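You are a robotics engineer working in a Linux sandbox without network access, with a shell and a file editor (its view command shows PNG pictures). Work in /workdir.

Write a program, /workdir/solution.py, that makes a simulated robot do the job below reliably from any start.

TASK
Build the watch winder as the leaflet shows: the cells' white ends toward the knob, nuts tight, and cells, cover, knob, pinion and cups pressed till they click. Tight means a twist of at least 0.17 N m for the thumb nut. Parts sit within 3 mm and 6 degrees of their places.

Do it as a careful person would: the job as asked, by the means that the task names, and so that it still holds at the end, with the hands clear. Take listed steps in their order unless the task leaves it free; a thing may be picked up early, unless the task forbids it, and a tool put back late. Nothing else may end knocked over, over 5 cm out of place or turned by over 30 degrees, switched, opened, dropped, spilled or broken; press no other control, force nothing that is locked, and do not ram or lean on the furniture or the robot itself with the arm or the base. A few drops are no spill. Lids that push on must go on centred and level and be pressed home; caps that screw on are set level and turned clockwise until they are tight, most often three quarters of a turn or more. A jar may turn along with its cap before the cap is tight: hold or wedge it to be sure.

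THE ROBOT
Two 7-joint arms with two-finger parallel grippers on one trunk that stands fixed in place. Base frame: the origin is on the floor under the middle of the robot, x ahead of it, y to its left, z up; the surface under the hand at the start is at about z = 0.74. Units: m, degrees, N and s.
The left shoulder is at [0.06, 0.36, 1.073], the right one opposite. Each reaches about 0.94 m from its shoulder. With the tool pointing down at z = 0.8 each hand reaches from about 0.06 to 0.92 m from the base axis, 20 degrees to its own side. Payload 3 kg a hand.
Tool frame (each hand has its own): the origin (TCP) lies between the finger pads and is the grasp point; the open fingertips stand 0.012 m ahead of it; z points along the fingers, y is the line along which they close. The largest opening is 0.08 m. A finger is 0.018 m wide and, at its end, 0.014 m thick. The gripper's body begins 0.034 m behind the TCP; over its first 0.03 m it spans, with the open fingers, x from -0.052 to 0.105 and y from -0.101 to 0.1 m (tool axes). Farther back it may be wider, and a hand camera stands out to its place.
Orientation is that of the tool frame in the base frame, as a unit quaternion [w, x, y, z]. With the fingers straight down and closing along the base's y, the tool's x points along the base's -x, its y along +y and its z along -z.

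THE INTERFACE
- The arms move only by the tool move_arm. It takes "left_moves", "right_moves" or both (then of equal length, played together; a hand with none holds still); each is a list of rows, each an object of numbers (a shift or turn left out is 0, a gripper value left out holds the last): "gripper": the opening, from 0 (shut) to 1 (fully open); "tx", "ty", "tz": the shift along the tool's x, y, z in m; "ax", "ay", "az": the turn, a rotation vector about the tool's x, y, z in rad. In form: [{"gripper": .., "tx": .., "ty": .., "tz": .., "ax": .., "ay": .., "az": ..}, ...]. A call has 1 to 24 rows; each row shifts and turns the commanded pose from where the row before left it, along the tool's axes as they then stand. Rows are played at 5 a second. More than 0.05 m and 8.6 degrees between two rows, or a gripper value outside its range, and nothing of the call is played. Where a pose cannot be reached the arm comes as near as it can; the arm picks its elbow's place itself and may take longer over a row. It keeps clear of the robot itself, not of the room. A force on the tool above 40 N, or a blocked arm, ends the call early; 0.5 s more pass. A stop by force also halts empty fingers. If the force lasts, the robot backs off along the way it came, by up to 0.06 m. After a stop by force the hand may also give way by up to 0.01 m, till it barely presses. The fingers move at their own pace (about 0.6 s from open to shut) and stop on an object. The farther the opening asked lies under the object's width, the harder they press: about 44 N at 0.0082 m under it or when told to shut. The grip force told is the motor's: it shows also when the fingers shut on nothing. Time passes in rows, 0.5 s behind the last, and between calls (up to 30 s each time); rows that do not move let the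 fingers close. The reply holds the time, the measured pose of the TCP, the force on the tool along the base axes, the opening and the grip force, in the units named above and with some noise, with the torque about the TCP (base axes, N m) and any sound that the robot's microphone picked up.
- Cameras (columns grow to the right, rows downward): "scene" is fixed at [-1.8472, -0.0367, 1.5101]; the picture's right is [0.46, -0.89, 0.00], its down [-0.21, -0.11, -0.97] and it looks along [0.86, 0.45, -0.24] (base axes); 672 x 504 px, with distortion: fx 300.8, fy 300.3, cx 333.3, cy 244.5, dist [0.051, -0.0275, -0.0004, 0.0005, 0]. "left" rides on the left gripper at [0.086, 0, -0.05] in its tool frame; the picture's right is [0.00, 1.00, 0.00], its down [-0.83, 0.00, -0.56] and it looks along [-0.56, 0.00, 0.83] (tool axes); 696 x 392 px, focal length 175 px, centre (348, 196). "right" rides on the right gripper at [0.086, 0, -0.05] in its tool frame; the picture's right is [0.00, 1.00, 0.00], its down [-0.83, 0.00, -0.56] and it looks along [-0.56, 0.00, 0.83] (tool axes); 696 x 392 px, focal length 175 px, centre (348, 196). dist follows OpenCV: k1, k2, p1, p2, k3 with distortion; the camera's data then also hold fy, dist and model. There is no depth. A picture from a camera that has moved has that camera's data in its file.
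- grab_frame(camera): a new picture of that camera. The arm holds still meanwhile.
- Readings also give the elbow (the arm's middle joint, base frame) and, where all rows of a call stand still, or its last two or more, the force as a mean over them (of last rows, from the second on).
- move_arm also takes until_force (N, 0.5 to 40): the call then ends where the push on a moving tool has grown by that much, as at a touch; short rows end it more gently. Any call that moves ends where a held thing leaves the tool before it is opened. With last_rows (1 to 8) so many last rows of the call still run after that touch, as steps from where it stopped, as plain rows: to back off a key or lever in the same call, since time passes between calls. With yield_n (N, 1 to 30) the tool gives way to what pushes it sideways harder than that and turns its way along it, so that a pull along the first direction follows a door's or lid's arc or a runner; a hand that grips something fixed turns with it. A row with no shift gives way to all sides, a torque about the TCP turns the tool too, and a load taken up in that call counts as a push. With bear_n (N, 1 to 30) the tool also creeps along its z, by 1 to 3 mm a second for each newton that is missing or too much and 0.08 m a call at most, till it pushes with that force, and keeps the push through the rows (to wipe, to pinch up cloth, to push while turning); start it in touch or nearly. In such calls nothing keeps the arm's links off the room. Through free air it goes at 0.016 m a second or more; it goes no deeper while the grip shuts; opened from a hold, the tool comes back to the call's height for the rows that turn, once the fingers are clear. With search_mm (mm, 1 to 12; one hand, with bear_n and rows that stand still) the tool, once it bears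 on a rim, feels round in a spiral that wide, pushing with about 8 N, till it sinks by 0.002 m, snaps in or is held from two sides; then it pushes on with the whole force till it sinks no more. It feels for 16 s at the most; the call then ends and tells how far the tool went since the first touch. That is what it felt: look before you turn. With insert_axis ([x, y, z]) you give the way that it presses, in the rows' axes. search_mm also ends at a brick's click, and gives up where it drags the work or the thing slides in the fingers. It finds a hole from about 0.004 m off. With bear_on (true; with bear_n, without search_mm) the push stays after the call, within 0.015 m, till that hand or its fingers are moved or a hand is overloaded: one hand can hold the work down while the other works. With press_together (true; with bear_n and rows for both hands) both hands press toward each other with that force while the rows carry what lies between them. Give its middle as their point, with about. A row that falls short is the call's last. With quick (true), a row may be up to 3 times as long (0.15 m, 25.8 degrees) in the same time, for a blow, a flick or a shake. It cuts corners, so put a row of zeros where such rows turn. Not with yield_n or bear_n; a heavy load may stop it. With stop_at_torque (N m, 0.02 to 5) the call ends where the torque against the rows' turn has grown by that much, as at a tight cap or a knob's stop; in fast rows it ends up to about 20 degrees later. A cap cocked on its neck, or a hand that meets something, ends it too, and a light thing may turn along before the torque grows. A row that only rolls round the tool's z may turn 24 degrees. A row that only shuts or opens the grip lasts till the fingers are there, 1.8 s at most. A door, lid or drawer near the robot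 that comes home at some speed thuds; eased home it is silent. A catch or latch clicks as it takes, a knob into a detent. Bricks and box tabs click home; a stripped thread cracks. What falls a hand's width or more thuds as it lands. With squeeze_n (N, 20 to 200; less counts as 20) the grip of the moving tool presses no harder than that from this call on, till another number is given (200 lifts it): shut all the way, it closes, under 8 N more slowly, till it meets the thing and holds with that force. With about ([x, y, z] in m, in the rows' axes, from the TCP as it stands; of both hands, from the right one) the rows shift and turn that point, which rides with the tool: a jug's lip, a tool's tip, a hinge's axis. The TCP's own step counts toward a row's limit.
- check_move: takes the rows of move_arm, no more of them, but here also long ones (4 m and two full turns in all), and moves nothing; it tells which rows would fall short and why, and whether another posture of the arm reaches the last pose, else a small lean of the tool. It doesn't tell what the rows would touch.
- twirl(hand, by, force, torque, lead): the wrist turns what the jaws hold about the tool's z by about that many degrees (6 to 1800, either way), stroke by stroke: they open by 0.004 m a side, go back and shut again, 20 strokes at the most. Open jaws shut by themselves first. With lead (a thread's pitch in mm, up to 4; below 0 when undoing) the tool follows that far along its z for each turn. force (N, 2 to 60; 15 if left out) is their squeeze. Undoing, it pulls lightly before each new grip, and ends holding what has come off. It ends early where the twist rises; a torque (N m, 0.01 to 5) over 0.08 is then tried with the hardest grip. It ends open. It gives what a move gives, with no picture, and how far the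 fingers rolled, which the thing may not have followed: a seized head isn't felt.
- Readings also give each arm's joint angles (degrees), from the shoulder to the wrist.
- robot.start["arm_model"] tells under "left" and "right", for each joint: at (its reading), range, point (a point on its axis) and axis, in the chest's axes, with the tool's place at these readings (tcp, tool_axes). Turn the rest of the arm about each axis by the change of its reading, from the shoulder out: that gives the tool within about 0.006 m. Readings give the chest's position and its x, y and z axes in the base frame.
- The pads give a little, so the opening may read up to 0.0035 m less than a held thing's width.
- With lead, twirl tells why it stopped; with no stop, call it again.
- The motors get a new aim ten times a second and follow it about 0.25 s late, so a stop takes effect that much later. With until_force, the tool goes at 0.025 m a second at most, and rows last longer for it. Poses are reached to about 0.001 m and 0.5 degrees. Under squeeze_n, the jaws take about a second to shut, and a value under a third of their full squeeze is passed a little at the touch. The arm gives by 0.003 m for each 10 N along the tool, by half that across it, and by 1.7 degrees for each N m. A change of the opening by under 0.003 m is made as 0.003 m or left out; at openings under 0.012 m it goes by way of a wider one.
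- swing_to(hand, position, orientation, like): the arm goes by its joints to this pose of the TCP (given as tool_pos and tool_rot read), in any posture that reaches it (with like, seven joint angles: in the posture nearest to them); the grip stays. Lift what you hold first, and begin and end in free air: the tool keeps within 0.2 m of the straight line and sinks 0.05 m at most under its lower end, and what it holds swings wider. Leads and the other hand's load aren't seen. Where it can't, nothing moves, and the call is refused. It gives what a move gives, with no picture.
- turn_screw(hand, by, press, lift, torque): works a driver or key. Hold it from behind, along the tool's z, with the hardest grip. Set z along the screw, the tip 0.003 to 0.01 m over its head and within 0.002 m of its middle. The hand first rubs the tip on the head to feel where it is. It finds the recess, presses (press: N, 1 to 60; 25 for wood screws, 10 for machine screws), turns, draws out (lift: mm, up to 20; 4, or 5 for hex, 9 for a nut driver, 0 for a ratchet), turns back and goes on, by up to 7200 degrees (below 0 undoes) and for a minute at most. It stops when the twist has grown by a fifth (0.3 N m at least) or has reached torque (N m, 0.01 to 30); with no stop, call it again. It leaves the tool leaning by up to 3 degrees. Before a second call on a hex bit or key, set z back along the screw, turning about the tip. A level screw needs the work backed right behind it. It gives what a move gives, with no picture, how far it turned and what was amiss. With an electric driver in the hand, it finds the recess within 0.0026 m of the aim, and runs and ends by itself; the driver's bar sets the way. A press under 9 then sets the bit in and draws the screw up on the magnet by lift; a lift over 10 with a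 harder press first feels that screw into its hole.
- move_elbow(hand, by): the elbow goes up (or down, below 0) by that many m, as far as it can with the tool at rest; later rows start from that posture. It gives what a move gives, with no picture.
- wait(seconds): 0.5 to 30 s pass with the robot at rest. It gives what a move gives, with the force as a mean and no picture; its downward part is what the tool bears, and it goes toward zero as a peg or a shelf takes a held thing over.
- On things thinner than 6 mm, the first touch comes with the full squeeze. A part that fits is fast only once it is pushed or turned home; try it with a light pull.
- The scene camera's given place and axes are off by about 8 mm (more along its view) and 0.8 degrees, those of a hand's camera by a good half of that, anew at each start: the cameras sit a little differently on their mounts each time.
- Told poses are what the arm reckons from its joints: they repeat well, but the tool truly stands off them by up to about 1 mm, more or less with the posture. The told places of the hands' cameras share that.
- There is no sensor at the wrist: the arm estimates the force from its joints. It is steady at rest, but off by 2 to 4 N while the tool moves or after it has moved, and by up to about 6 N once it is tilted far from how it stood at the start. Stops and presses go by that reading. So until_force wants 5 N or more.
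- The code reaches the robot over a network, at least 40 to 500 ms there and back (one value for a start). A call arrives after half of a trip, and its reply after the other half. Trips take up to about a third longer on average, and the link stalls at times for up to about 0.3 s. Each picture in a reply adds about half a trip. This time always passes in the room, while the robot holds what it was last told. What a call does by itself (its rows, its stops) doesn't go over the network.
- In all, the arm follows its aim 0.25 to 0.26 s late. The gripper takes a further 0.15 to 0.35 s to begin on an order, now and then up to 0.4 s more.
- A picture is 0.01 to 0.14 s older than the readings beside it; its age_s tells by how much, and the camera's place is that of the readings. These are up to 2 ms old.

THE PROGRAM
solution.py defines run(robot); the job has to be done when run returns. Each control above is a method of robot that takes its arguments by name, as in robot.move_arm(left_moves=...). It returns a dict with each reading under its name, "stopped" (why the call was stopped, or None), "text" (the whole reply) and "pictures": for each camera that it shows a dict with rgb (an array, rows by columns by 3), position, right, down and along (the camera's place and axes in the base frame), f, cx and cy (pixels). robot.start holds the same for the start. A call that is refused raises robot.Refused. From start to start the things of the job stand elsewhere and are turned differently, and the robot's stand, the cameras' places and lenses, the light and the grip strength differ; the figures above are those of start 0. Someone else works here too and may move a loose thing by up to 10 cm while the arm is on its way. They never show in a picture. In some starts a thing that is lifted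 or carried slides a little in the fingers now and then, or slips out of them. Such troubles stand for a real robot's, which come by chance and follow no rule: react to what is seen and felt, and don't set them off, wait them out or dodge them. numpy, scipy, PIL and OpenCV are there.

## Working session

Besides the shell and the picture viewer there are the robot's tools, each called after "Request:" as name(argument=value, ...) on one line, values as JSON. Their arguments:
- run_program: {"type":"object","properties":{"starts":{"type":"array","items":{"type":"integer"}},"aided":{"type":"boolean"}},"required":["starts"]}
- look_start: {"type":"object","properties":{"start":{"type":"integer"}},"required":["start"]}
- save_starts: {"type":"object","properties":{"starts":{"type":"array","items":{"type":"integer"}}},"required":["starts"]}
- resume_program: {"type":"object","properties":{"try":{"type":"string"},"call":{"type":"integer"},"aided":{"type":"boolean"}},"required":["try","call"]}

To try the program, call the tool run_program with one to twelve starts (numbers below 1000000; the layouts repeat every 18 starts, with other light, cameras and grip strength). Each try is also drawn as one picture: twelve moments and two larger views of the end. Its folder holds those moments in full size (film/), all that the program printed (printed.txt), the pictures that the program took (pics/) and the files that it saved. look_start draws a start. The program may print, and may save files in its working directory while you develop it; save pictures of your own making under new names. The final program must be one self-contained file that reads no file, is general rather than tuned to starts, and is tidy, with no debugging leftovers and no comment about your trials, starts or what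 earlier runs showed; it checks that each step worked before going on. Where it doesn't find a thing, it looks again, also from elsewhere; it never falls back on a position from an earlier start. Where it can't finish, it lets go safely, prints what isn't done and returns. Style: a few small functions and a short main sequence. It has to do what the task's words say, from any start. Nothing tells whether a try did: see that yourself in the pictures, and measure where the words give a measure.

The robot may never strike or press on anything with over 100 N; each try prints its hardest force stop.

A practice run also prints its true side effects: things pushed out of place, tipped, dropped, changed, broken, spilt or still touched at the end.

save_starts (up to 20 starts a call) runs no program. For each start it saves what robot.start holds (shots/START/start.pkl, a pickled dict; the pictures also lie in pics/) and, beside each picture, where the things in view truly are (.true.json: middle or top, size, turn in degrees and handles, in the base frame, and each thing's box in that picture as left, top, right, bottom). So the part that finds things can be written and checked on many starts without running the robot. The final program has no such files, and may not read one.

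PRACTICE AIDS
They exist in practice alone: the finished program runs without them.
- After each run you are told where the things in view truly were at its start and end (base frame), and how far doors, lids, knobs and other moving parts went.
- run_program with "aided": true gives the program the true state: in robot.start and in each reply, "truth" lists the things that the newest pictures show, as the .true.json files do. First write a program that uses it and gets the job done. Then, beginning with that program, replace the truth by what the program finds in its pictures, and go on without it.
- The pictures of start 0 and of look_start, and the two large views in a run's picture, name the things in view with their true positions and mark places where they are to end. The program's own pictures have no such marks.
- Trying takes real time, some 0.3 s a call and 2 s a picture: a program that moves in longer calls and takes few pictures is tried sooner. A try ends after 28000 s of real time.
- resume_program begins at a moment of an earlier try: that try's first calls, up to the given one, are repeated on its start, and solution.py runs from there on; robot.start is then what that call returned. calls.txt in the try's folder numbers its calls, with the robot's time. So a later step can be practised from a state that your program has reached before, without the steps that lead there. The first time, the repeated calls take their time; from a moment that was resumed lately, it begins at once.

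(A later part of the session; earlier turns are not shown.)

```bash
cd /workdir; cat src/g_*.py
```

```text
# ---------------------------------------------------------------- taking and setting down

def unmoved(before, after):
    return apart(before, after) < 6 * MM and abs(before - after).max() < 0.1


def approach(bench, grasp):
    """Looks at a thing twice on the way down to it; tells whether it lies as the grasp was chosen for."""
    arm, thing, chosen, views = grasp.arm, grasp.thing, grasp.tool, []
    for height in (TRAVEL, chosen[2, 3] + 55 * MM):
        bench.travel(arm, at_height(grasp.tool, height), opening=grasp.width + 10 * MM)
        views.append(arm.look())
        update_around(bench, views[-1], thing.place)
        if not unmoved(chosen, grasp.tool):
            return False
    if bench.surveys > 1:
        chart = bench.chart(views, thing.place[:2] - 0.05, thing.place[:2] + 0.05)
        for found in chart.find_fallen(thing.kind, bench.claimed(but=thing), thing):
            if found is not thing:
                thing.kind, thing.pose = found.kind, found.pose
                return False
    if measure(thing, views[-1:], bench.things(but=thing)) < 0.3:
        bench.loose.remove(thing)
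        raise Trouble(f"the {thing.kind.name} is not where it was")
    if thing.kind in WATCHES:
        turn_to_crown(thing, views[-1:])
    return unmoved(chosen, grasp.tool) and bench.allows(arm, grasp.tool, grasp.width + 10 * MM, but=thing, limit=1.03, margin=0)


def pick(bench, grasp):
    """Takes a thing up; tells whether it was there to be taken in that grasp."""
    arm, thing = grasp.arm, grasp.thing
    if not approach(bench, grasp):
        return False
    arm.go(raised(grasp.tool, thing.kind.height + (18 - thing.kind.grip) * MM))
    arm.move(grasp.tool, step=5 * MM, until_force=8)
    if arm.tool[2, 3] > grasp.tool[2, 3] + 2.5 * MM:
        raise Trouble(f"the fingers met something at the {thing.kind.name}")
    arm.settle(grasp.tool)
    arm.grip(0)
    bench.loose.remove(thing)
    if not min(map(thing.kind.width, np.eye(3)[:2])) - 4.5 * MM < arm.opening < grasp.width + 2.5 * MM:
        arm.let_go()
        raise Trouble(f"the fingers did not close on the {thing.kind.name}")
    held = np.linalg.inv(grasp.offset)
    held[:3, 3] = carry(np.linalg.inv(arm.tool), thing.place) * (1, 0, 1)
    grasp.offset, arm.grasp = np.linalg.inv(held), grasp
    arm.lift(0.02)
    return True


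def set_down(bench, grasp, place):
    arm, thing, goal = grasp.arm, grasp.thing, place @ grasp.offset
    bench.travel(arm, bench.over(arm, goal))
    update_around(bench, arm.look(), place[:3, 3])
    if any(Thing(thing.kind, place).touches(other, 5 * MM) for other in bench.things()):
        raise Trouble(f"the place for the {thing.kind.name} is taken")
    arm.go(raised(goal, 15 * MM))
    arm.feel(goal)
    arm.let_go()
    thing.pose = place
    bench.loose.append(thing)


def shift(bench, thing, seat=None, keep_clear=()):
    """Moves a thing to a free place on the table; if no hand gets at it, its nearest neighbour goes first."""
    nearest = sorted(bench.loose, key=lambda other: apart(other.pose, thing.pose))
    for other in nearest[:3]:
        for grasp in itertools.islice(grasps(bench, other, SLANTS), 4):
            place = stopover(bench, grasp, seat, keep_clear) if other is thing else stopover(bench, grasp, None, [other, *keep_clear])
            if place is not None:
                if pick(bench, grasp):
                    set_down(bench, grasp, place)
                return
    raise Trouble(f"no hand can bring the {thing.kind.name} nearer")


def stand_up(bench, thing, seat):
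    """Turns a toppled thing back by up to a right angle; the next look at it tells how it has come to lie."""
    for grasp in turning_grasps(bench, thing):
        place = turnover(bench, grasp)
        if place is not None:
            if pick(bench, grasp):
                set_down(bench, grasp, place)
                thing.kind, thing.pose = thing.kind.upright, at_height(pose(carry(place, thing.kind.middle)), TABLE)
            return
    shift(bench, thing, seat)


def take(bench, seat):
    """Takes up a part in a grasp that brings it to its seat, by way of other places if need be."""
    for _ in range(12):
        parts = bench.parts(seat.kind)
        if not parts:
            raise Trouble(f"the {seat.kind.name} is not to be seen")
        grasp = direct_grasp(bench, parts, seat)
        if not grasp:
            part = min(parts, key=lambda part: apart(part.pose, seat.on(bench.base.pose)))
            (stand_up if part.kind.tilt else shift)(bench, part, seat)
        elif pick(bench, grasp):
            return grasp
    raise Trouble(f"the {seat.kind.name} could not be taken up")


def drag_base(bench, route):
    """Slides the base along the route by its motor pocket and its front edge."""
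    grasp = base_grasp(bench, route)
    arm = grasp.arm
    for height in (TRAVEL, TABLE + 0.07):
        bench.travel(arm, at_height(grasp.tool, height), opening=grasp.width + 8.5 * MM)
        if locate_base(bench, [arm.look()]) > 10 * MM:
            return
    arm.settle(raised(grasp.tool, 35 * MM))
    if arm.feel(grasp.tool, 0) > 4 * MM and arm.bear(grasp.tool, 8, 6, search_mm=3) > 4 * MM:
        raise Trouble("the finger did not find the motor's pocket")
    arm.move(at_height(arm.tool, grasp.tool[2, 3]))
    arm.grip(0)
    for step in route:
        if not arm.move(step @ grasp.offset, step=8 * MM):
            break
    bench.base.pose = at_height(pose(grasp.load.place, yaw_of(grasp.load.pose)), TABLE)
    arm.let_go()
    bench.travel(arm, at_height(arm.tool, TRAVEL))
    locate_base(bench, [arm.look()])


def bring_base_in_reach(bench):
    for _ in range(8):
        if workable(bench, bench.base.pose):
            return
        route, in_way = base_route(bench)
        if in_way:
            shift(bench, in_way[0], keep_clear=[Thing(BASE, step) for step in route])
        else:
            drag_base(bench, route)
    raise Trouble("the base is still out of reach")


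# ---------------------------------------------------------------- fitting

def aim(bench, grasp, seat):
    """Brings a held part down over its seat, measuring the base on the way; returns the part's pose in the seat."""
    arm = grasp.arm
    for _ in range(3):
        turns = seatings(bench, grasp, seat)
        if not turns:
            break
        home = Thing(seat.kind, seat.on(bench.base.pose) @ pose(yaw=turns[0][1]))
        bench.travel(arm, bench.over(arm, home.pose @ grasp.offset))
        if locate_base(bench, [arm.look()]) < 6 * MM:
            arm.go(raised(seat.on(bench.base.pose) @ pose(yaw=turns[0][1]) @ grasp.offset, (seat.guide + 12) * MM))
            view = arm.look()
            check_hold(grasp, view)
            if locate_base(bench, [view]) < 6 * MM:
                return seat.on(bench.base.pose) @ pose(yaw=turns[0][1])
    raise Trouble(f"the {seat.kind.name} does not get to its seat")


def check_hold(grasp, view):
    """Makes up for a part having slid down in the fingers."""
    load = grasp.load
    if refine([load], [view], (0.4, 0.4, 4, 0, 0, 0), reaches=(6, 3, 2, 1.5)) < 0.15:
        raise Trouble(f"the {load.kind.name} sits askew in the fingers")
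    slide = grasp.load.place[2] - load.place[2]
    if slide > 1.5 * MM:
        grasp.offset = raised(grasp.offset, slide)


def insert(arm, seat, goal):
    """Feels a held part onto its guide and pushes it down; a nut is left on top of its thread."""
    hung, arm.clicked = (seat.stop + 3) * MM, False
    arm.settle(raised(goal, (seat.guide + 3) * MM))
    height = arm.feel(goal)
    if height > hung:
        height = arm.bear(goal, 8, 6, search_mm=3)
    if height < (seat.guide - 3) * MM and seat.kind is not NUT and (seat.click or height > 1.5 * MM):
        height = arm.bear(goal, 14 if seat.kind.shiny else 28, 14)
    if height > max(hung, (seat.guide - 3) * MM):
        raise Trouble(f"the {seat.kind.name} does not go in")


def press_home(arm, seat, goal):
    """Presses a part with the shut fingertips till it clicks."""
    top = at_height(goal, TABLE + (seat.place[2] + seat.click + 12) * MM)
    arm.grip(0)
    arm.settle(raised(top, 12 * MM))
    arm.feel(top)
    height = arm.bear(top, 30, 20)
    arm.lift()
    if not arm.clicked and height > 1 * MM:
        raise Trouble(f"the {seat.kind.name} does not click")


def screw_down(arm, goal):
    """Spins a nut down in strokes over the wrist's whole range, and tightens it by the twist."""
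    roll, rows = 23.9, 11
    start = hand_pose(goal[:3, 3] + (0, 0, 1.5 * MM), arm.easy_yaw(goal[:3, 3]) + roll * rows / 2)
    arm.grasp = None
    for _ in range(8):
        arm.grip(0.03)
        arm.play([{"az": -np.radians(roll)}] * max(1, round((roll * rows / 2 - arm.wrist_turn(arm.tool)) / roll)))
        arm.move(start)
        arm.settle(start)
        arm.play([{"gripper": 0}] + [{"az": np.radians(roll), "tz": roll / 360 * MM}] * rows, squeeze_n=25)
    arm.grip(0.03)
    arm.play([{"az": -np.radians(roll)}] * 5)
    stops = 0
    for _ in range(5):
        arm.settle(hand_pose(start[:3, 3], arm.easy_yaw(goal[:3, 3])))
        arm.call(arm.robot.twirl, hand=arm.name, by=720, force=60, torque=0.25, lead=1)
        stops += "torque asked" in arm.text
        if stops == 2:
            return
    raise Trouble("the thumb nut does not come tight")


def confirm(bench, arm, seat, home):
    """Looks whether a part that has been let go lies in its seat; one that stands high counts as loose again."""
    part = Thing(seat.kind, home)
    if refine([part], [arm.look()], (1, 1, 3, 0, 0, 0), [bench.base, *bench.seated()], (5, 3, 2, 1.5)) < 0.25:
        raise Trouble(f"the {seat.kind.name} is not in its seat")
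    if part.place[2] > home[2, 3] + 3.5 * MM:
        bench.loose.append(part)
        raise Trouble(f"the {seat.kind.name} stands too high")


def fit(bench, seat):
    """Takes a part, puts it in its seat and makes it fast."""
    grasp = take(bench, seat)
    arm, home = grasp.arm, aim(bench, grasp, seat)
    goal = home @ grasp.offset
    insert(arm, seat, goal)
    if seat.kind is NUT:
        screw_down(arm, goal)
    arm.let_go()
    if seat.click and not arm.clicked:
        press_home(arm, seat, goal)
    if not arm.clicked:
        confirm(bench, arm, seat, home)
    bench.done.append(seat)


# ---------------------------------------------------------------- the job

def free_hands(bench):
    """Sets down whatever a hand still holds."""
    for arm in bench.arms:
        if arm.grasp:
            place = stopover(bench, arm.grasp)
            if place is None:
                raise Trouble(f"there is no room to set the {arm.grasp.thing.kind.name} down")
            arm.lift()
            set_down(bench, arm.grasp, place)


def persist(bench, step, *arguments, attempts=8):
    """Runs a step; if it fails, again with free hands and after a new look round."""
    for attempt in range(attempts):
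        try:
            if attempt or not bench.surveys:
                free_hands(bench)
                survey(bench)
            return step(bench, *arguments)
        except Trouble as trouble:
            print(f"Attempt {attempt + 1}: {trouble}.")
    raise Trouble("the attempts are used up")


def run(robot):
    bench = Bench(robot)
    try:
        persist(bench, bring_base_in_reach)
        for seat in SEATS:
            persist(bench, fit, seat)
        print("The watch winder is built.")
    except Trouble as trouble:
        print(f"Stopped: {trouble}. Not fitted: {', '.join(seat.kind.name for seat in SEATS[len(bench.done):])}.")
    try:
        free_hands(bench)
        bench.park()
    except Trouble as trouble:
        print(f"The arms are not parked: {trouble}.")
```

```bash
cd /workdir; cat dev/log.py dev/x5.py dev/rl.py dev/dl.py dev/ed.py dev/ev.sh dev/L.sh dev/sm.sh dev/o13.py dev/v.py; ls runs | tail -30; nproc; free -g
```

```text
# ======== development logging
import pickle, re, time, os
np.set_printoptions(precision=2,suppress=True,linewidth=200)
LOG=open('log.txt','w'); T0=time.time(); DEV=dict(n=0,clock=0,truth=[],views=[],bench=None,seen={})
def log(*a): print(*a,file=LOG); LOG.flush()
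def pstr(T): return np.r_[T[:3,3]*1000,Rotation.from_matrix(T[:3,:3]).as_euler('xyz',degrees=True)].round(1)
def _extra(t): return ' | '.join(l for l in t.split('\n') if not re.match(r'(left|right|clock|chest)',l)).replace("the force on the tool changed by as much as was asked; the commanded pose now lies on the row's line, as far along as the tool got",'TOUCH')[:400]
_call=Arm.call
def _call2(self,control,**kw):
    def ctl(**kw):
        r=control(**kw); DEV['n']+=1; DEV['clock']=r['clock']; h=self.name; rows=kw.get(h+'_moves')
        w,x,y,z=r[h+'_tool_rot']; T=pose(r[h+'_tool_pos'],turn=Rotation.from_quat([x,y,z,w]).as_matrix())
        o={k:v for k,v in kw.items() if not k.endswith('_moves') and k!='hand'}
        log(f"    #{DEV['n']} {r['clock']:.1f} {h[0]} {len(rows) if rows else '-'}{o or ''} {(T[:3,3]*1000).round(1)} yaw {yaw_of(T[:3,:3]@DOWN):.1f} lean {np.linalg.norm(lean_of(T)):.1f} j {[round(j) for j in r[h+'_joint angles']]} F {[round(f) for f in r[h+'_contact_force']]} w {r[h+'_grip_width']*1000:.1f} g {r[h+'_grasp_force']} {_extra(r['text'])}")
        return r
    return _call(self,ctl,**kw)
Arm.call=_call2
def _look(self):
    r=self.robot.grab_frame(camera=self.name); DEV['n']+=1; pic=r['pictures'][self.name]; v=View(pic,self); v.n=DEV['n']; v.truth=r.get('truth') or []
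    b=DEV['bench']; g=self.grasp
    rec=dict(n=v.n,arm=self.name,pic={k:x for k,x in pic.items() if k!='rgb'},tool=self.tool,opening=self.opening,mount=self.mount,truth=v.truth,held=g and (g.thing.kind.name,g.offset),state=_state(b))
    with open('views.pkl','ab') as f: pickle.dump(rec,f)
    if not DEV.get('saved') is None or True: cv2.imwrite(f'v{v.n}.png',pic['rgb'][:,:,::-1])
    DEV['view']=v; log(f'    #{v.n} look {self.name}'); return v
Arm.look=_look
def _kn(k): return k.name+(f'#{k.upright.postures.index(k)}' if k.tilt else '')
def _state(b):
    return dict(done=len(b.done),surveys=b.surveys,mounts=[a.mount.round(7).tolist() for a in b.arms],table=b.table and b.table.corners.round(4).tolist(),
        things=[(_kn(t.kind),t.pose.round(6).tolist()) for t in (b.leaflet,b.base,*b.rests,*b.loose) if t],
        held=[a.grasp and (_kn(a.grasp.thing.kind),a.grasp.offset.round(6).tolist(),a.grasp.width) for a in b.arms])
NAMES={'base':'winder base','bridge':'brass bridge','cover':'cell cover','cup':'watch cup','pinion':'red pinion','knob':'speed knob'}
def _true(view,kind,p):
    c=[t for t in view.truth if t['name']==NAMES.get(kind.name,kind.name)]
    if not c: return 'no truth'
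    t=min(c,key=lambda t:np.linalg.norm(np.array(t['centre'][:2])-p[:2,3]))
    d=p[:3,:3].T@(np.array([*t['centre'][:2],t['foot_top_z'][0]])-p[:3,3])*1000
    return f"true {d.round(1)} h {(t['foot_top_z'][1]-t['foot_top_z'][0])*1000:.0f} dyaw {wrap(t['yaw']-yaw_of(p),kind.period or 360) if kind.period else 0:.0f} tilt {t['tilt']}"
def _wrap(name,before=None,after=None):
    f=globals()[name]
    def g(*a,**k):
        if before: before(*a,**k)
        try: r=f(*a,**k)
        except Trouble as e: log(f'  !{name}: {e}'); raise
        if after: after(r,*a,**k)
        return r
    globals()[name]=g
def _fit_before(b,seat):
    log(f"FIT {SEATS.index(seat)} {seat.kind.name} call {DEV['n']} clock {DEV['clock']:.0f} real {time.time()-T0:.0f}")
    with open('states.txt','a') as f: f.write(repr((DEV['n'],_state(b)))+'\n')
_wrap('fit',_fit_before)
_wrap('take_stock',None,lambda r,b,views,kinds: log(' stock',pstr(b.base.pose),len(b.loose),'of',len(SEATS)-len(b.done),' '.join(f'{_kn(t.kind)}{(t.place[:2]*1000).round()}' for t in b.loose)))
_wrap('calibrate',None,lambda r,b,arm,marks: log(' mount',arm.name,pstr(arm.mount)))
_wrap('approach',lambda b,g: log(f' approach {_kn(g.thing.kind)} {g.arm.name} {pstr(g.thing.pose)} lean {np.linalg.norm(lean_of(g.tool)):.0f} strain {g.arm.strain(g.tool)}'),
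      lambda r,b,g: log('  there',r,_kn(g.thing.kind),pstr(g.thing.pose),'agree %.2f'%measure(Thing(g.thing.kind,g.thing.pose),[DEV['view']],b.things(but=g.thing),(1.5,)),_true(DEV['view'],g.thing.kind,g.thing.pose)))
_wrap('set_down',lambda b,g,p: log(f' set_down {g.thing.kind.name} {pstr(p)}'))
_wrap('drag_base',lambda b,route: log(' drag',pstr(b.base.pose),pstr(route[-1])))
_wrap('locate_base',None,lambda r,b,views: log('  base moved %.1f'%(r*1000),pstr(b.base.pose)[[0,1,5]],'agree %.2f'%measure(Thing(BASE,b.base.pose),views,[*b.seated(),*b.loose,*b.loads()],(1.5,)),_true(views[-1],BASE,b.base.pose)))
def _hold(grasp,view):
    t=grasp.load; p=t.pose; a=refine([t],[view],(2,2,2,4,4,0 if t.kind.round else 2),(),(5,3,2,1.5))
    D=np.linalg.inv(view.tool); d=(D[:3,:3]@(t.place-p[:3,3]))*1000; r=D[:3,:3]@Rotation.from_matrix(t.pose[:3,:3]@p[:3,:3].T).as_rotvec(degrees=True)
    log('  hold agree %.2f'%a,d.round(1),r.round(1),_true(view,t.kind,p))
_wrap('check_hold',_hold)
def _seated(r,bench,arm,seat,home):
    v=DEV['view']; t=Thing(seat.kind,home); a=refine([t],[v],(1,1,3,2,2,0 if t.kind.round else 2),[bench.base,*bench.seated()])
    if seat.kind in WATCHES: turn_to_crown(t,[v])
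    log('  SEATED',seat.kind.name,'click',arm.clicked,'agree %.2f'%a,pstr(np.linalg.inv(home)@t.pose),_true(v,seat.kind,home))
_wrap('confirm',None,_seated)
_st=Arm.straighten
def _st2(self): log('  straighten',self.name); _st(self)
Arm.straighten=_st2
for _n,_sig in (('feel',0),('bear',0)):
    def _mk(n,f):
        def g(self,goal,*a,**k):
            r=f(self,goal,*a,**k); log(f'  {n}{a}{k or ""} h {r*1000:.1f} off {((self.tool-goal)[:2,3]*1000).round(1)} click {self.clicked}'); return r
        return g
    setattr(Arm,_n,_mk(_n,getattr(Arm,_n)))
_binit=Bench.__init__
def _binit2(self,robot):
    _binit(self,robot); DEV['bench']=self
    if 'STATE' in globals():
        DEV['n'],s=STATE; KD={_kn(k):k for u in[BASE,LEAFLET,CELL_REST,BRIDGE_REST,*PARTS] for k in u.postures}; c=np.array(s['table']); self.table=Solid(c[:4]/MM,c[4:]/MM,edges=''); self.surveys=s['surveys']
        for a,m,h in zip(self.arms,s['mounts'],s['held']):
            a.mount=np.array(m); a.grasp=h and Grasp(a,Thing(KD[h[0]],np.eye(4)),np.array(h[1]),h[2])
        for n,p in s['things']:
            t=Thing(KD[n],np.array(p))
            if n=='leaflet': self.leaflet=t
            elif n=='base': self.base=t
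            elif 'rest' in n: self.rests.append(t)
            else: self.loose.append(t)
        self.done=SEATS[:s['done']]
Bench.__init__=_binit2
if 'STATE' in globals():
    def run(robot):
        bench=Bench(robot)
        for seat in SEATS[len(bench.done):globals().get('UNTIL',99)]: persist(bench,fit,seat)

# ======== development: deliberate drops
DROP=dict(p=0.4,left=None,grasp=None,rng=None,count={})
_play=Arm.play
def _play2(self,rows,**o):
    g=self.grasp
    if DROP['rng'] is None: DROP['rng']=np.random.default_rng(int(self.robot.start['left_tool_pos'][0]*1e4)+globals().get('SEED',0))
    if g and g is not DROP['grasp']:
        k=len(DEV['bench'].done); DROP['grasp']=g; DROP['left']=DROP['rng'].integers(2,16) if DROP['rng'].random()<DROP['p'] and DROP['count'].get(k,0)<2 else None
    if g and DROP['left'] is not None and not o:
        i=DROP['left']; DROP['left']-=len(rows)
        if i<len(rows):
            DROP['left']=None; T=self.tool.copy()
            for r in rows[:i+3]: T=T@twist(np.array([r.get(a,0) for a in('tx','ty','tz','ax','ay','az')]))
            load=Thing(g.thing.kind,at_height(T@np.linalg.inv(g.offset),TABLE+0.005))
            if not load.touches(DEV['bench'].base,0.01) and not BASE.solids[0].holds(carry(np.linalg.inv(DEV['bench'].base.pose),load.place),0.01):
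                rows=[dict(r) for r in rows[:i+4]]; rows[i]['gripper']=min(1,(self.opening+0.006)/0.08); k=len(DEV['bench'].done); DROP['count'][k]=DROP['count'].get(k,0)+1
                self.grasp=None; _play(self,rows); log('  FAKE left the tool',g.thing.kind.name,pstr(self.tool@np.linalg.inv(g.offset)))
                raise Trouble(f'the {g.thing.kind.name} was dropped')
    return _play(self,rows,**o)
Arm.play=_play2
from dl import *
import sys
KD={k.name+(f'#{i}' if i else ''):k for u in[BASE,LEAFLET,CELL_REST,BRIDGE_REST,*PARTS] for i,k in enumerate(u.postures)}
NAMES={'base':'winder base','bridge':'brass bridge','cover':'cell cover','cup':'watch cup','pinion':'red pinion','knob':'speed knob'}
class FR: start={f'{h}_{k}':v for h,s in(('left',1),('right',-1)) for k,v in dict(tool_rot=[0,0,1,0],tool_pos=[0.35,0.55*s,1.05],grip_width=0.08,**{'joint angles':[0]*7}).items()}
def recs(run):
    out={}
    with open(f'/workdir/runs/{run}/views.pkl','rb') as f:
        while True:
            try: r=pickle.load(f); r['run']=run; out[r['n']]=r
            except EOFError: return out
def bench_of(s):
    b=Bench(FR())
    if s['table']: c=np.array(s['table']); b.table=Solid(c[:4]/MM,c[4:]/MM,edges='')
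    for a,m,h in zip(b.arms,s['mounts'],s['held']):
        a.mount=np.array(m); a.grasp=h and Grasp(a,Thing(KD[h[0]],np.eye(4)),np.array(h[1]),h[2])
    for n,p in s['things']:
        t=Thing(KD[n],np.array(p))
        if n=='leaflet': b.leaflet=t
        elif n=='base': b.base=t
        elif 'rest' in n: b.rests.append(t)
        else: b.loose.append(t)
    b.done=SEATS[:s['done']]; b.surveys=s['surveys']; return b
def view_of(r,b):
    arm=b.arms[r['arm']=='right']; arm.tool,arm.opening=r['tool'],r['opening']
    v=View(dict(r['pic'],rgb=cv2.imread(f"/workdir/runs/{r['run']}/v{r['n']}.png")[:,:,::-1].copy()),arm); v.truth=r['truth']; v.n=r['n']; return v
def at(run,n):
    r=recs(run)[n]; b=bench_of(r['state']); return b,view_of(r,b)
def draw(ch,table,things,g=0.0022):
    a=ch.colours(0.012,g)[0]*[1,1,2]
    l=np.stack([a[...,2]+(2*a[...,0]+a[...,1])/3,a[...,2]+(-a[...,0]+a[...,1])/3,a[...,2]-(a[...,0]+2*a[...,1])/3],-1)
    im=np.ascontiguousarray(np.clip(np.exp(l)*120,0,255).astype(np.uint8)[...,::-1])
    if table: cv2.polylines(im,[np.int32((table.corners[:4,:2]-ch.low)/g)],True,(255,0,0))
    for t in things:
        cv2.polylines(im,[cv2.convexHull(np.int32((carry(t.pose,t.kind.corners)[:,:2]-ch.low)/g+0.5))],True,(0,255,0))
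        cv2.putText(im,t.kind.name[:7],np.int32((t.place[:2]-ch.low)/g+[8,-8]),0,0.35,(255,255,255))
    return im
import glob,pickle,types,json,time,os
import numpy as np
np.set_printoptions(precision=2,suppress=True,linewidth=220)
SRC=''.join(open(f).read() for f in sorted(glob.glob('/workdir/src/*.py')))
exec(compile(SRC,'SRC','exec'),globals())
class FakeArm:
    def __init__(s,name): s.name=name; s.mount=np.eye(4)
def mkview(pic,arm):
    arm.tool=pose(pic['tool_pos'],turn=pic['tool_R']); arm.opening=pic['grip']; v=View(pic,arm); v.pic=pic; return v
def loadset(run):
    arms={h:FakeArm(h) for h in ('left','right')}; V={}
    for f in sorted(glob.glob(f'/workdir/runs/{run}/v_*.pkl')):
        n=os.path.basename(f)[2:-4]; V[n]=mkview(pickle.load(open(f,'rb')),arms[n.split('_')[0]])
    truth={}
    for v in V.values():
        for t in v.pic['truth']: truth[(t['name'],tuple(t['centre']))]=t
    return arms,V,list(truth.values())
RUNS=[os.path.basename(p) for p in sorted(glob.glob('/workdir/runs/00[67]_*'))]
def mstr(m): return np.r_[m[:3,3]*1000,Rotation.from_matrix(m[:3,:3]).as_rotvec(degrees=True)]
def pstr(T): return np.r_[T[:3,3]*1000,Rotation.from_matrix(T[:3,:3]).as_euler('xyz',degrees=True)]
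def overlay(view,things,blockers=(),sz=380,pad=6):
    P=[outline(t,view,blockers)[1] for t in things]; uv=np.vstack(P)
    if len(uv)==0: return np.zeros((sz,sz,3),np.uint8)
    c=(uv.min(0)+uv.max(0))/2; r=(uv.max(0)-uv.min(0)).max()/2+pad; k=sz/(2*r)
    M=np.array([[k,0,sz/2-k*c[0]],[0,k,sz/2-k*c[1]]])
    im=cv2.warpAffine(view.image[...,::-1].astype(np.uint8),M,(sz,sz),flags=cv2.INTER_CUBIC)
    for q in uv@M[:,:2].T+M[:,2]: cv2.circle(im,(int(q[0]*16),int(q[1]*16)),10,(0,255,0),-1,cv2.LINE_AA,4)
    return im
def sheet(ims,n,path='/workdir/pics/a.png'):
    ims=list(ims)
    while len(ims)%n: ims.append(ims[0]*0)
    cv2.imwrite(path,np.vstack([np.hstack(ims[i:i+n]) for i in range(0,len(ims),n)]))
def _p(f): return '/workdir/'+f if '/' in f else f'/workdir/src/{f}.py'
def sub(f,a,b):
    f=_p(f); s=open(f).read(); assert s.count(a)==1,(f,a,s.count(a)); open(f,'w').write(s.replace(a,b))
def between(f,a,b,new):
    f=_p(f); s=open(f).read(); i=s.index(a); j=s.index(b,i) if b else len(s); open(f,'w').write(s[:i]+new+s[j:])
#!/bin/bash
# ev.sh RUN FROM TO: events without the moves
awk -v a=${2:-0} -v b=${3:-99999} '/^    #/{n=substr($1,2)+0; next} n>=a&&n<=b{print n":"$0}' /workdir/runs/$1/log.txt | grep -vE 'straighten|base moved [01]\.|: approach|: mount' | sed -E "s/  +/ /g; s/ 740\. 0\. 0\.//; s/ click False//; s/\[ /[/g" | cut -c1-${4:-150}
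#!/bin/bash
# L.sh RUN FROM TO [width]: log lines between two call numbers
awk -v a=$2 -v b=$3 '/^    #/{n=substr($1,2)+0} n>=a&&n<=b' /workdir/runs/$1/log.txt | sed -E "s/head pan[^|]*\|?//; s/stops so far[^|]*\|?//; s/; the commanded pose.*//; s/\(the readings.*//; s/  +/ /g; s/\{'squeeze_n': 200\}//; s/the (left|right) tool went since the first touch/went/" | cut -c1-${4:-200}
#!/bin/bash
# sm.sh RUNNO : troubles and key events of each start of a run
for d in /workdir/runs/$1_*; do echo "== $(basename $d) $(grep '^FIT' $d/log.txt | tail -1)"; grep -E '^FIT|^  !|passed its limit|left the tool|thud|crack|^ drag' $d/log.txt | awk '/^FIT/{f=$2" "$3;next}{print "  ["f"] "$0}' | sed -E 's/ j \[[^]]*\]//; s/stops so far[^|]*\|//; s/\(the readings.*//' | cut -c1-${2:-210}; done
from rl import *
# o13.py run n kind ... : overlays of the believed things of a kind in views
a=sys.argv[1:]; ims=[]
for run,n,k in zip(a[0::3],a[1::3],a[2::3]):
    run='028_start'+run if run.isdigit() else run; R=recs(run); ns=sorted(R); n=max(x for x in ns if x<=int(n)); nx=ns[min(ns.index(n)+1,len(ns)-1)]
    b=bench_of(R[n]['state']); v=view_of(R[n],b); c=[t for t in [*b.loose,*b.loads()] if t.kind.name.replace(' ','')==k]
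    t=min(c,key=lambda t:apart(t.pose,v.tool)); im=overlay(v,[t],sz=290,pad=22); cv2.putText(im,f"{run[9:]} {n} {k} {t.kind.tilt}",(2,12),0,0.45,(0,255,255)); ims.append(im)
sheet(ims,4)
from rl import *
run=sys.argv[1]; ns=list(map(int,sys.argv[2:])); ims=[cv2.imread(f'/workdir/runs/{run}/v{n}.png') for n in ns]
sheet(ims,2)
025_start13
025_start14
025_start3
025_start4
025_start6
025_start7
025_start8
025_start9
026_start12
026_start15
026_start17
026_start3
026_start7
026_start9
027_start1
027_start15
027_start16
027_start17
027_start2
027_start5
028_start0
028_start10
028_start11
028_start12
028_start14
028_start15
028_start16
028_start2
028_start7
028_start8
2
               total        used        free      shared  buff/cache   available
Mem:               3           0           3           0           0           3
Swap:              0           0           0
```

```bash
cd /workdir; for d in runs/02[2-8]_*; do grep -E '^FIT|left the tool|slipped out' $d/log.txt 2>/dev/null | grep -v FAKE | awk -v d=$(basename $d) '/^FIT/{f=$2" "$3" "$4;next} /left the tool/{print d, "["f"]", $1,$2,$3,$4,$5,$6,$7,$8,$9}' ; done | cut -c1-130; echo; dev/L.sh 028_start7 0 99999 230 | tail -32
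```

```text
022_start13 [] 21.6 l [711.9 99.8 791.3] yaw 28.2 j [17.
022_start7 [] 18.6 l [715.9 76.7 792.5] yaw 56.8 j [18.
023_start7 [] 17.9 r [763.3 -5.9 775.6] yaw -34.7 j [29.
025_start10 [3 cover call] #215 408.1 l 10 [631.9 274.6 890.5] yaw -60.1
025_start11 [13 thumb nut] #504 749.9 r 3 [ 376.7 -544.3 773.6] yaw
025_start11 [15 cup call] #850 1320.2 r 3 [ 690.8 -505.5 889.9] yaw
025_start14 [5 pinion call] #285 409.2 l 8 [778. 164. 890.8] yaw -65.3
025_start14 [9 large gear] #517 707.4 l 3 [795.5 184.7 889.8] yaw -74.9
025_start14 [11 spacer call] #650 898.4 l 3 [577.9 479.2 889.8] yaw -30.4
025_start8 [4 motor call] #192 299.2 l 3 [395.6 297.6 790.1] yaw -134.0
025_start8 [7 small gear] #338 487.7 l 12 [678.7 171.2 891.1] yaw -62.7
027_start2 [] #192 301.3 r 14 [754.1 44.8 843.5] yaw 138.9
028_start10 [3 cover call] #280 569.7 l 24 [560.1 74.5 817. ] yaw
028_start11 [10 spacer call] #1117 1908.3 l 1 [688. 214.6 802.6] yaw -59.7
028_start14 [1 cell call] #103 179.4 l 8 [852.7 358.5 806.1] yaw -45.7
028_start2 [9 large gear] #618 870.9 l 10 [710.4 14.1 844.8] yaw -78.6

 #1272 2304.2 r 1 [ 809.9 -219.4 763.9] yaw 60.4 lean 0.0 j [-8, 68, 30, 62, -33, 57, -36] F [-1, 0, 1] w 67.2 g 0.0 
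 #1273 2305.2 r 1 [ 810.7 -219.7 764. ] yaw 59.9 lean 0.0 j [-7, 69, 30, 62, -33, 57, -36] F [-1, 0, 1] w 67.2 g 0.0 
 #1274 2306.3 r 1 [ 810.4 -220.8 763.9] yaw 59.9 lean 0.0 j [-8, 68, 30, 62, -33, 57, -36] F [-1, 0, 1] w 67.2 g 0.1 
 #1275 2307.3 r 1 [ 810.8 -219.8 764.1] yaw 59.9 lean 0.0 j [-7, 69, 30, 62, -33, 57, -36] F [-2, 0, 0] w 67.2 g 0.0 
 #1276 2308.3 r 1 [ 809.8 -219.6 763.8] yaw 59.9 lean 0.0 j [-8, 68, 30, 62, -33, 57, -36] F [-2, 0, 1] w 67.2 g 0.1 
 #1277 2310.2 r 1 [ 809.9 -219.5 764. ] yaw 60.3 lean 0.0 j [-8, 68, 30, 62, -33, 57, -36] F [-1, 0, 2] w 57.0 g 32.2 
 #1278 2311.7 r 3 [ 809.6 -219.5 784.2] yaw 60.3 lean 0.0 j [-8, 66, 30, 64, -33, 58, -36] F [0, 0, 1] w 57.0 g 32.3 
 set_down cup [ 735. -295. 740. 0. 0. 0.]
 #1279 2312.7 r 1 [ 810.5 -220.1 813. ] yaw 60.3 lean 0.0 j [-10, 64, 32, 65, -34, 60, -36] F [1, -2, -1] w 57.0 g 31.8 
 #1280 2315.1 r 8 [ 734.6 -294. 812.6] yaw 59.7 lean 0.2 j [-23, 49, 33, 94, -34, 48, -35] F [0, -1, 0] w 57.0 g 32.3 
 #1281 look right
 #1282 2316.9 r 1 [ 737.5 -294.6 790.2] yaw 60.2 lean 0.8 j [-22, 51, 31, 93, -36, 45, -34] F [-4, -1, 23] w 56.8 g 32.1 
 !set_down: the right arm did not get where it was sent
 !fit: the right arm did not get where it was sent
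 #1283 2318.6 r 4 [ 735.3 -295.2 808. ] yaw 60.2 lean 0.2 j [-23, 50, 34, 94, -35, 47, -34] F [-1, 0, 0] w 56.8 g 32.2 
 set_down cup [ 810. -220. 740. 0. 0. 0.]
 straighten right
 #1284 2320.3 r 4 [ 734.8 -295.5 940.9] yaw 60.2 lean 0.2 j [-27, 37, 40, 94, -27, 58, -39] F [1, 0, 0] w 56.8 g 32.6 
 #1285 2322.8 r 8 [ 605.6 -360.5 1072.4] yaw -0.3 lean 0.2 j [-40, -1, 40, 119, 1, 61, 0] F [0, 0, 0] w 56.8 g 32.2 
 #1286 2323.9 r -{'by': 0.3} [ 605.6 -360. 1072.9] yaw -0.1 lean 0.3 j [-40, -1, 40, 119, 1, 61, 0] F [0, 0, 1] w 56.8 g 32.1 
 #1287 2326.1 r -{'position': [0.605, -0.36, 1.073], 'orientation': [0, 0, 1, 0], 'like': [0, 0, 0, 118, 0, 62, 0]} [ 605.6 -360. 1072.9] yaw -0.1 lean 0.3 j [-40, -1, 40, 119, 1, 61, 0] F [-1, 0, 1] w 56.8 g 31.6 
 #1288 2331.7 r 24 [ 782.4 -237.5 811.9] yaw 52.5 lean 0.4 j [-14, 58, 32, 77, -34, 55, -26] F [0, 0, 2] w 56.8 g 31.7 
 #1289 2333.1 r 2 [ 808. -220.1 812.6] yaw 60.1 lean 0.5 j [-10, 64, 33, 65, -34, 61, -35] F [-1, -1, 3] w 56.8 g 31.4 
 #1290 look right
 #1291 2335.5 r 1 [ 810.1 -219.4 778.5] yaw 60.1 lean 0.3 j [-9, 67, 32, 64, -35, 58, -35] F [0, 0, 1] w 56.8 g 31.3 
 #1292 2338.4 r 10{'until_force': 6} [ 810.4 -219.5 761.8] yaw 60.1 lean 0.5 j [-9, 70, 33, 61, -37, 58, -35] F [0, -2, 4] w 56.8 g 31.3 
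 feel() h -2.2 off [0.3 0.4] click False
 #1293 2339.9 r 1 [ 810.4 -219.4 760.6] yaw 60.1 lean 0.3 j [-9, 70, 33, 62, -37, 58, -35] F [0, -1, 1] w 64.0 g 0.1 
 #1294 2341.5 r 4 [ 810.7 -219.5 791.3] yaw 60.1 lean 0.3 j [-10, 67, 34, 64, -36, 59, -35] F [-1, 0, 1] w 64.0 g 0.0 
 #1295 2343.3 l 1 [ 349.6 549.3 1050.1] yaw -0.1 lean 0.0 j [-43, -36, 10, 155, 6, 60, -39] F [0, 0, 2] w 80.0 g 0.1 
 #1296 2344.7 r 3 [ 810.4 -219.5 889.1] yaw 60.1 lean 0.3 j [-11, 57, 36, 66, -32, 66, -36] F [-1, 0, 2] w 64.0 g 0.0 
 #1297 2348.5 r 15 [ 348.7 -548. 1051.7] yaw -0.3 lean 0.2 j [-57, -39, 23, 155, 16, 62, -46] F [-1, 1, 2] w 64.0 g 0.1 
```

```bash
cd /workdir; dev/L.sh 028_start8 320 331 230
```

```text
 #320 490.7 l 1 [584.4 95.1 753.4] yaw -75.0 lean 0.1 j [7, 40, 18, 116, -25, 28, -31] F [1, 1, 0] w 34.0 g 0.1 
 #321 491.5 l 1 [585.5 95.4 754.1] yaw -74.7 lean 0.3 j [7, 40, 18, 115, -25, 29, -31] F [1, 0, 0] w 34.0 g 0.1 
 #322 492.4 l 1 [584.4 95.1 754.1] yaw -74.7 lean 0.3 j [7, 40, 18, 115, -25, 29, -31] F [0, 0, 0] w 34.0 g 0.0 
 #323 493.2 l 1 [585. 94.4 754.1] yaw -75.2 lean 0.4 j [7, 40, 18, 116, -25, 28, -31] F [0, 0, 0] w 34.0 g 0.1 
 #324 494.4 l 1 [585.4 94.8 754.2] yaw -75.2 lean 0.4 j [7, 40, 18, 116, -25, 28, -31] F [1, 0, 0] w 23.1 g 30.9 
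 #325 495.6 l 3 [585.2 95.4 774.2] yaw -75.2 lean 0.4 j [6, 37, 19, 117, -24, 29, -32] F [1, 0, 0] w 23.1 g 30.7 
 set_down thumb nut [540. 155. 740. 0. 0. 0.]
 #326 496.4 l 1 [585.3 95.3 803.6] yaw -75.2 lean 0.4 j [5, 34, 21, 118, -22, 32, -33] F [1, 0, 0] w 23.1 g 31.2 
 #327 498.2 l 6 [540. 154.4 805. ] yaw -75.2 lean 0.3 j [-1, 26, 22, 132, -22, 26, -37] F [1, -1, 1] w 23.1 g 30.7 
 #328 look left
 #329 500.2 l 1 [540.8 153.4 781.2] yaw -75.0 lean 0.5 j [1, 29, 19, 130, -24, 24, -35] F [2, 0, 2] w 23.2 g 31.0 stopped in row 1 (left hand): the force on the tool passed its limit at 122 N 
 !set_down: the left arm did not get where it was sent
 !fit: the left arm did not get where it was sent
 #330 501.6 l 4 [540.6 153.7 810.3] yaw -75.0 lean 0.5 j [-1, 25, 22, 131, -21, 27, -37] F [2, 0, -1] w 23.2 g 31.0 
 set_down thumb nut [585. 95. 740. 0. 0. 0.]
 straighten left
 #331 503.0 l 4 [541.2 154.1 940.1] yaw -75.0 lean 0.5 j [-7, 8, 30, 131, -6, 43, -48] F [2, -1, -1] w 23.2 g 30.7 
```

```bash
cd /workdir; for d in runs/025_* runs/028_*; do awk -v d=$(basename $d) '/^FIT/{f=$3" "$4; sub(" call","",f); next} /^  (feel|bear)/{ s=$0; sub(/ off.*click/,"",s); gsub(/  +/,"",s); gsub(/\{.search_mm.: 3\}/,"S",s); gsub(/ False/,"",s); gsub(/ True/,"!",s); gsub(/feel\(\) h /,"f",s); gsub(/bear\(/,"b",s); gsub(/, [0-9]+\)/,":",s); gsub(/ h /,"",s); line=line" "s; next} /^ approach|^ set_down/{ if(line!="" && !sd) print d, pf, line; line=""; sd=($1=="set_down")} {pf=(line==""?f:pf)} END{if(line!="") print d,pf,line}' $d/log.txt; done > /tmp/ins.txt; for k in cell knob cover motor pinion "small gear" "large gear" spacer bridge "thumb nut" cup "gold watch" "silver watch"; do echo "== $k"; grep "start[0-9]* $k " /tmp/ins.txt | sed -E "s/^0([0-9]+)_start([0-9]+) $k +/\1.\2:/" | tr '\n'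 '|' | cut -c1-1500; echo; done
```

```text
== cell
25.0:f4.3 b28:-0.0!|25.0:f5.6 b28:-0.6!|25.10:f6.1 b28:-1.1!|25.10:f7.3 f4.2 b30:-0.4!|25.11:f4.4 b28:-1.6!|25.11:f5.4 b28:-1.0!|25.12:f-2.7 b28:-3.8 f-2.7 b30:-2.7|25.12:f10.6 b8:S-3.0 b28:-3.6 f-2.8 b30:-2.8|25.13:f5.8 b28:-1.3!|25.13:f5.3 b28:-0.5!|25.14:f6.1 b28:0.1!|25.14:f5.5 b28:0.1!|25.3:f4.2 b28:-0.1!|25.3:f5.2 b28:-1.1!|25.4:f5.1 b28:-0.9!|25.4:f5.3 b28:-0.7!|25.6:f9.0 b8:S1.3 b28:-0.1!|25.6:f5.4 b28:-0.4!|25.7:f5.1 b28:0.0!|25.7:f6.6 b28:-0.1!|25.8:f4.7 b28:-1.6!|25.8:f5.6 b28:-0.5!|25.9:f4.2 b28:-0.7!|25.9:f4.9 b28:-0.2!|28.0:f9.5 b8:S3.7 b28:-0.7!|28.0:f10.7 b8:S5.3 b28:2.1 f6.5 b30:5.5|28.10:f3.1 b28:-1.7!|28.10:f4.6 b28:-0.3!|28.11:f6.4 b28:-1.4!|28.11:f5.6 b28:-1.2!|28.12:f4.9 b28:-1.0!|28.12:f10.9 b8:S3.3 b28:-0.6 f2.5! b30:0.1!|28.14:f5.0 b28:0.2!|28.14:f5.4 b28:-0.3!|28.15:f5.2 b28:-0.5!|28.15:f9.2 b8:S1.4 b28:-0.3!|28.16:f5.5 b28:-0.9!|28.16:f4.8 b28:-1.5!|28.2:f9.7 b8:S3.7 b28:-1.0!|28.2:f5.8 b28:-0.3!|28.7:f3.9 b28:-1.0!|28.7:f3.7 b28:-1.2!|28.8:f3.9 b28:-1.0!|

== knob
25.0:f8.7 b8:S1.3 b14:1.0 f1.5 b30:-0.2!|25.10:f1.4 b14:0.1!|25.11:f9.4 b8:S1.3 b14:1.0 f1.4 b30:0.2!|25.12:f0.3 b14:0.3 f0.4 b30:0.1|25.13:f9.1 b8:S1.2 b14:0.9 f1.8 b30:0.1!|25.14:f8.8 b8:S1.4 b14:1.1 f1.5 b30:0.0!|25.3:f9.6 b8:S1.9 b14:1.1 f1.6 b30:0.1!|25.4:f1.4 b14:1.1 f1.4 b30:-0.1!|25.6:f9.1 b8:S-0.4! b14:-0.5!|25.7:f1.2 b14:0.8 f1.8 b30:0.3!|25.8:f8.6 b8:S1.2 b14:0.9 f1.5 b30:0.1!|25.9:f8.7 b8:S1.1 b14:0.5 f0.9 b30:0.0!|28.10:f8.5 b8:S0.7 b14:0.3 f2.0 b30:0.5!|28.11:f9.4 b8:S1.0 b14:-0.2!|28.12:f8.7 b8:S1.3 b14:0.8 f1.6 b30:0.4!|28.14:f1.4 b14:1.1 f1.5 b30:0.2!|28.15:f9.2 b8:S1.3 b14:0.9 f1.9 b30:0.3!|28.16:f10.8 b8:S8.4|28.16:f10.8 b8:S9.4|28.16:f11.2 b8:S9.2|28.16:f10.9 b8:S8.6|28.16:f10.8 b8:S9.1|28.16:f11.1 b8:S9.3|28.16:f-1.8|28.2:f8.6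 b8:S1.0 b14:0.8 f1.7 b30:0.5!|28.7:f8.7 b8:S1.3 b14:1.1 f1.6 b30:0.3!|

== cover
25.0:f1.3 b28:-0.4!|25.10:f0.4!|25.11:f13.6 b8:S1.3 b28:-0.1!|25.12:f14.1 b8:S-1.1 b28:-1.4 f-3.9 b30:-20.8|25.13:f13.9 b8:S7.0 b28:6.8|25.13:f14.2 b8:S6.9 b28:6.7|25.13:f14.0 b8:S1.1 b28:-0.0!|25.14:f13.7 b8:S0.9 b28:-0.4!|25.3:f1.1 b28:-0.2!|25.4:f1.3 b28:-1.7!|25.6:f1.5 b28:-3.7!|25.7:f0.0!|25.8:f14.0 b8:S0.9 b28:-1.4!|25.9:f14.4 b8:S1.4 b28:0.1!|28.10:f17.4 b8:S16.7|28.10:f16.4 b8:S16.5|28.10:f17.0 b8:S16.8|28.10:f16.8 b8:S16.8|28.10:f16.7 b8:S16.4|28.10:f17.2 b8:S16.8|28.10:f0.5|28.11:f12.8 b8:S0.6 b28:-0.8!|28.12:f1.3 b28:-1.2!|28.14:f13.4 b8:S6.5 b28:6.5 f9.4 b30:1.6!|28.15:f1.7 b28:-1.6!|28.2:f14.1 b8:S1.3 b28:0.1!|28.7:f13.9 b8:S1.2 b28:-2.0!|

== motor
25.0:f-0.2|25.11:f13.1 b8:S-0.8|25.12:f22.6 b8:S22.7|25.12:f26.2 b8:S26.0|25.12:f18.8 b8:S18.6|25.12:f26.0 b8:S26.1|25.12:f27.1 b8:S27.1|25.12:f-0.9|25.13:f13.0 b8:S-0.3|25.14:f3.9 b8:S3.6 b28:3.3|25.14:f0.3|25.3:f0.3|25.4:f13.7 b8:S-0.2|25.6:f0.0|25.8:f13.6 b8:S-0.4|25.9:f0.4|28.11:f15.2 b8:S2.6 b28:1.5|28.12:f-0.1|28.14:f12.9 b8:S0.2|28.15:f-0.2|28.2:f0.2|28.7:f2.4 b28:-0.9|

== pinion
25.0:f9.7 b8:S1.2 b28:-0.4!|25.11:f8.9 b8:S1.6 b28:-1.0!|25.13:f8.5 b8:S0.7 b28:-1.2!|25.14:f10.7 b8:S4.0 b28:0.9!|25.3:f9.7 b8:S1.2 b28:-0.9!|25.4:f9.4 b8:S2.0 b28:-0.7!|25.6:f1.4 b28:-0.4!|25.8:f9.6 b8:S0.7 b28:-1.2!|25.9:f1.0 b28:-1.6!|28.11:f1.2 b28:-1.3!|28.12:f9.5 b8:S1.3 b28:-0.7!|28.14:f1.1 b28:-0.3!|28.15:f9.1 b8:S1.3 b28:-1.0!|28.2:f10.3 b8:S1.2 b28:-0.3!|28.7:f1.5 b28:-0.7!|

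== small gear
25.0:f-0.4|25.0:f-0.2|25.11:f-0.1|25.11:f-0.2|25.13:f8.9 b8:S-0.2|25.13:f-0.1|25.14:f9.3 b8:S-0.2|25.14:f1.9 b28:1.8|25.3:f0.2|25.3:f9.5 b8:S-0.2|25.4:f0.1|25.4:f9.0 b8:S0.0|25.6:f0.1|25.6:f0.0|25.8:f9.8 b8:S0.1|25.9:f0.1|25.9:f9.6 b8:S-0.2|28.11:f-0.3|28.11:f-0.2|28.12:f-0.0|28.12:f-0.1|28.14:f9.2 b8:S-0.0|28.14:f-0.2|28.15:f0.1|28.15:f0.1|28.2:f-0.0|28.2:f-0.1|28.7:f-0.2|28.7:f-0.1|

== large gear
25.0:f21.7 b8:S0.1|25.0:f0.1|25.11:f-0.1|25.11:f-0.2|25.13:f-0.0|25.13:f10.5 b8:S0.1|25.14:f22.4 b8:S0.2|25.14:f21.3 b8:S-0.4|25.3:f-0.1|25.3:f-0.1|25.4:f-0.1|25.4:f-0.3|25.6:f3.4 b8:S-0.1|25.6:f-0.1|25.9:f-0.2|25.9:f0.1|28.11:f-0.2|28.11:f19.4 b8:S0.2|28.12:f0.1|28.12:f0.0|28.14:f0.2|28.14:f-0.1|28.15:f0.1|28.15:f0.2|28.2:f0.2|28.2:f-0.1|28.7:f0.3|28.7:f8.3 b8:S-0.5|

== spacer
25.0:f32.8 b8:S-0.1|25.0:f-0.2|25.11:f-0.1|25.11:f-0.2|25.13:f0.3|25.13:f-0.0|25.14:f-0.1|25.3:f0.1|25.3:f29.4 b8:S0.1|25.4:f-0.1|25.4:f-0.1|25.6:f0.1|25.6:f0.0|25.9:f-0.0|25.9:f0.1|28.14:f0.1!|28.7:f-2.2|

== bridge
25.0:f-0.1|25.11:f-0.1|25.13:f-0.2|25.3:f8.1 b8:S0.1|25.4:f-0.3|25.6:f0.3|25.9:f0.0|

== thumb nut
25.11:f6.0|25.11:f6.9|25.13:f6.3|25.13:f6.0|25.3:f5.8|25.3:f5.4|25.4:f5.9|25.4:f6.0|25.6:f5.9|25.6:f5.8|25.9:f6.0|25.9:f5.5|

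== cup
25.11:f0.0|25.13:f1.3 b28:0.4!|25.13:f1.2 b28:0.2!|25.3:f1.4 b28:0.2!|25.3:f1.4 b28:0.2!|25.4:f6.6 b8:S1.0 b28:-0.5!|25.4:f1.3 b28:0.0!|25.6:f1.3 b28:0.0!|25.6:f1.2 b28:0.2!|25.9:f1.2 b28:-0.1!|25.9:f0.7 b28:-0.6!|

== gold watch
25.13:f0.1|25.3:f-0.2|25.4:f0.1|25.6:f0.3|25.9:f-0.6|

== silver watch
25.13:f0.3|25.3:f0.3|25.4:f0.1|25.6:f0.1|25.9:f2.2 b28:-0.2|
```

```bash
cd /workdir; for d in runs/025_* runs/027_* runs/028_*; do awk -v d=$(basename $d) '/^FIT/{f=$3" "$4; sub(" call","",f); next} /passed its limit/{ match($0,/limit at [0-9]+/); a=substr($0,RSTART+9,RLENGTH-9); match($0,/\{[^}]*\}/); o=(RSTART? substr($0,RSTART,RLENGTH):""); match($0,/ w [0-9.]+/); print d,$1,f,a"N",o,substr($0,RSTART,RLENGTH)}' $d/log.txt; done; dev/L.sh 028_start14 0 9999 200 | grep -B12 -A6 'limit at 110'
```

```text
025_start12 #283 motor 47N   w 23.4
025_start12 #315 motor 40N   w 23.1
025_start12 #351 motor 41N {'until_force': 6}  w 23.4
025_start12 #382 motor 42N   w 23.1
025_start12 #414 motor 44N   w 23.1
025_start13 #138 cell 40N   w 19.9
025_start14 #80 cell 40N {'bear_n': 28}  w 12.8
025_start14 #132 cell 40N {'bear_n': 28}  w 12.8
025_start14 #242 motor 40N {'until_force': 6}  w 23.0
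025_start4 #164 cell 40N   w 20.1
025_start6 #86 cell 40N   w 19.7
025_start6 #115 cell 40N {'bear_n': 28}  w 12.9
025_start8 #78 cell 53N {'bear_n': 28}  w 12.9
025_start9 #101 cell 40N   w 20.0
025_start9 #184 knob 40N {'bear_n': 30}  w 0.0
028_start0 #325 cell 40N {'bear_n': 30}  w 0.0
028_start10 #167 cell 40N {'bear_n': 28}  w 12.7
028_start11 #82 cell 41N {'bear_n': 28}  w 12.9
028_start11 #954 spacer 40N {'squeeze_n': 200}  w 31.4
028_start11 #1280 spacer 40N {'squeeze_n': 200}  w 35.5
028_start12 #163 cell 40N {'bear_n': 28}  w 12.9
028_start12 #605 spacer 40N {'squeeze_n': 200}  w 31.5
028_start12 #925 spacer 40N {'squeeze_n': 200}  w 31.5
028_start12 #1337 spacer 40N {'squeeze_n': 200}  w 31.5
028_start12 #1479 spacer 40N {'squeeze_n': 200}  w 31.5
028_start12 #1551 spacer 40N {'squeeze_n': 200}  w 31.5
028_start12 #1884 spacer 40N {'squeeze_n': 200}  w 36.4
028_start14 #266 knob 40N {'bear_n': 30}  w 9.9
028_start14 #361 cover 110N {'bear_n': 30}  w 0.0
028_start15 #85 cell 40N   w 19.9
028_start15 #161 cell 40N {'bear_n': 28}  w 12.6
028_start16 #161 cell 40N   w 20.0
028_start2 #143 cell 40N   w 20.0
028_start2 #371 knob 40N {'bear_n': 30}  w 9.9
028_start2 #1157 spacer 40N {'squeeze_n': 200}  w 31.5
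028_start8 #329 cell 122N   w 23.2
028_start8 #646 cell 305N   w 32.7
```

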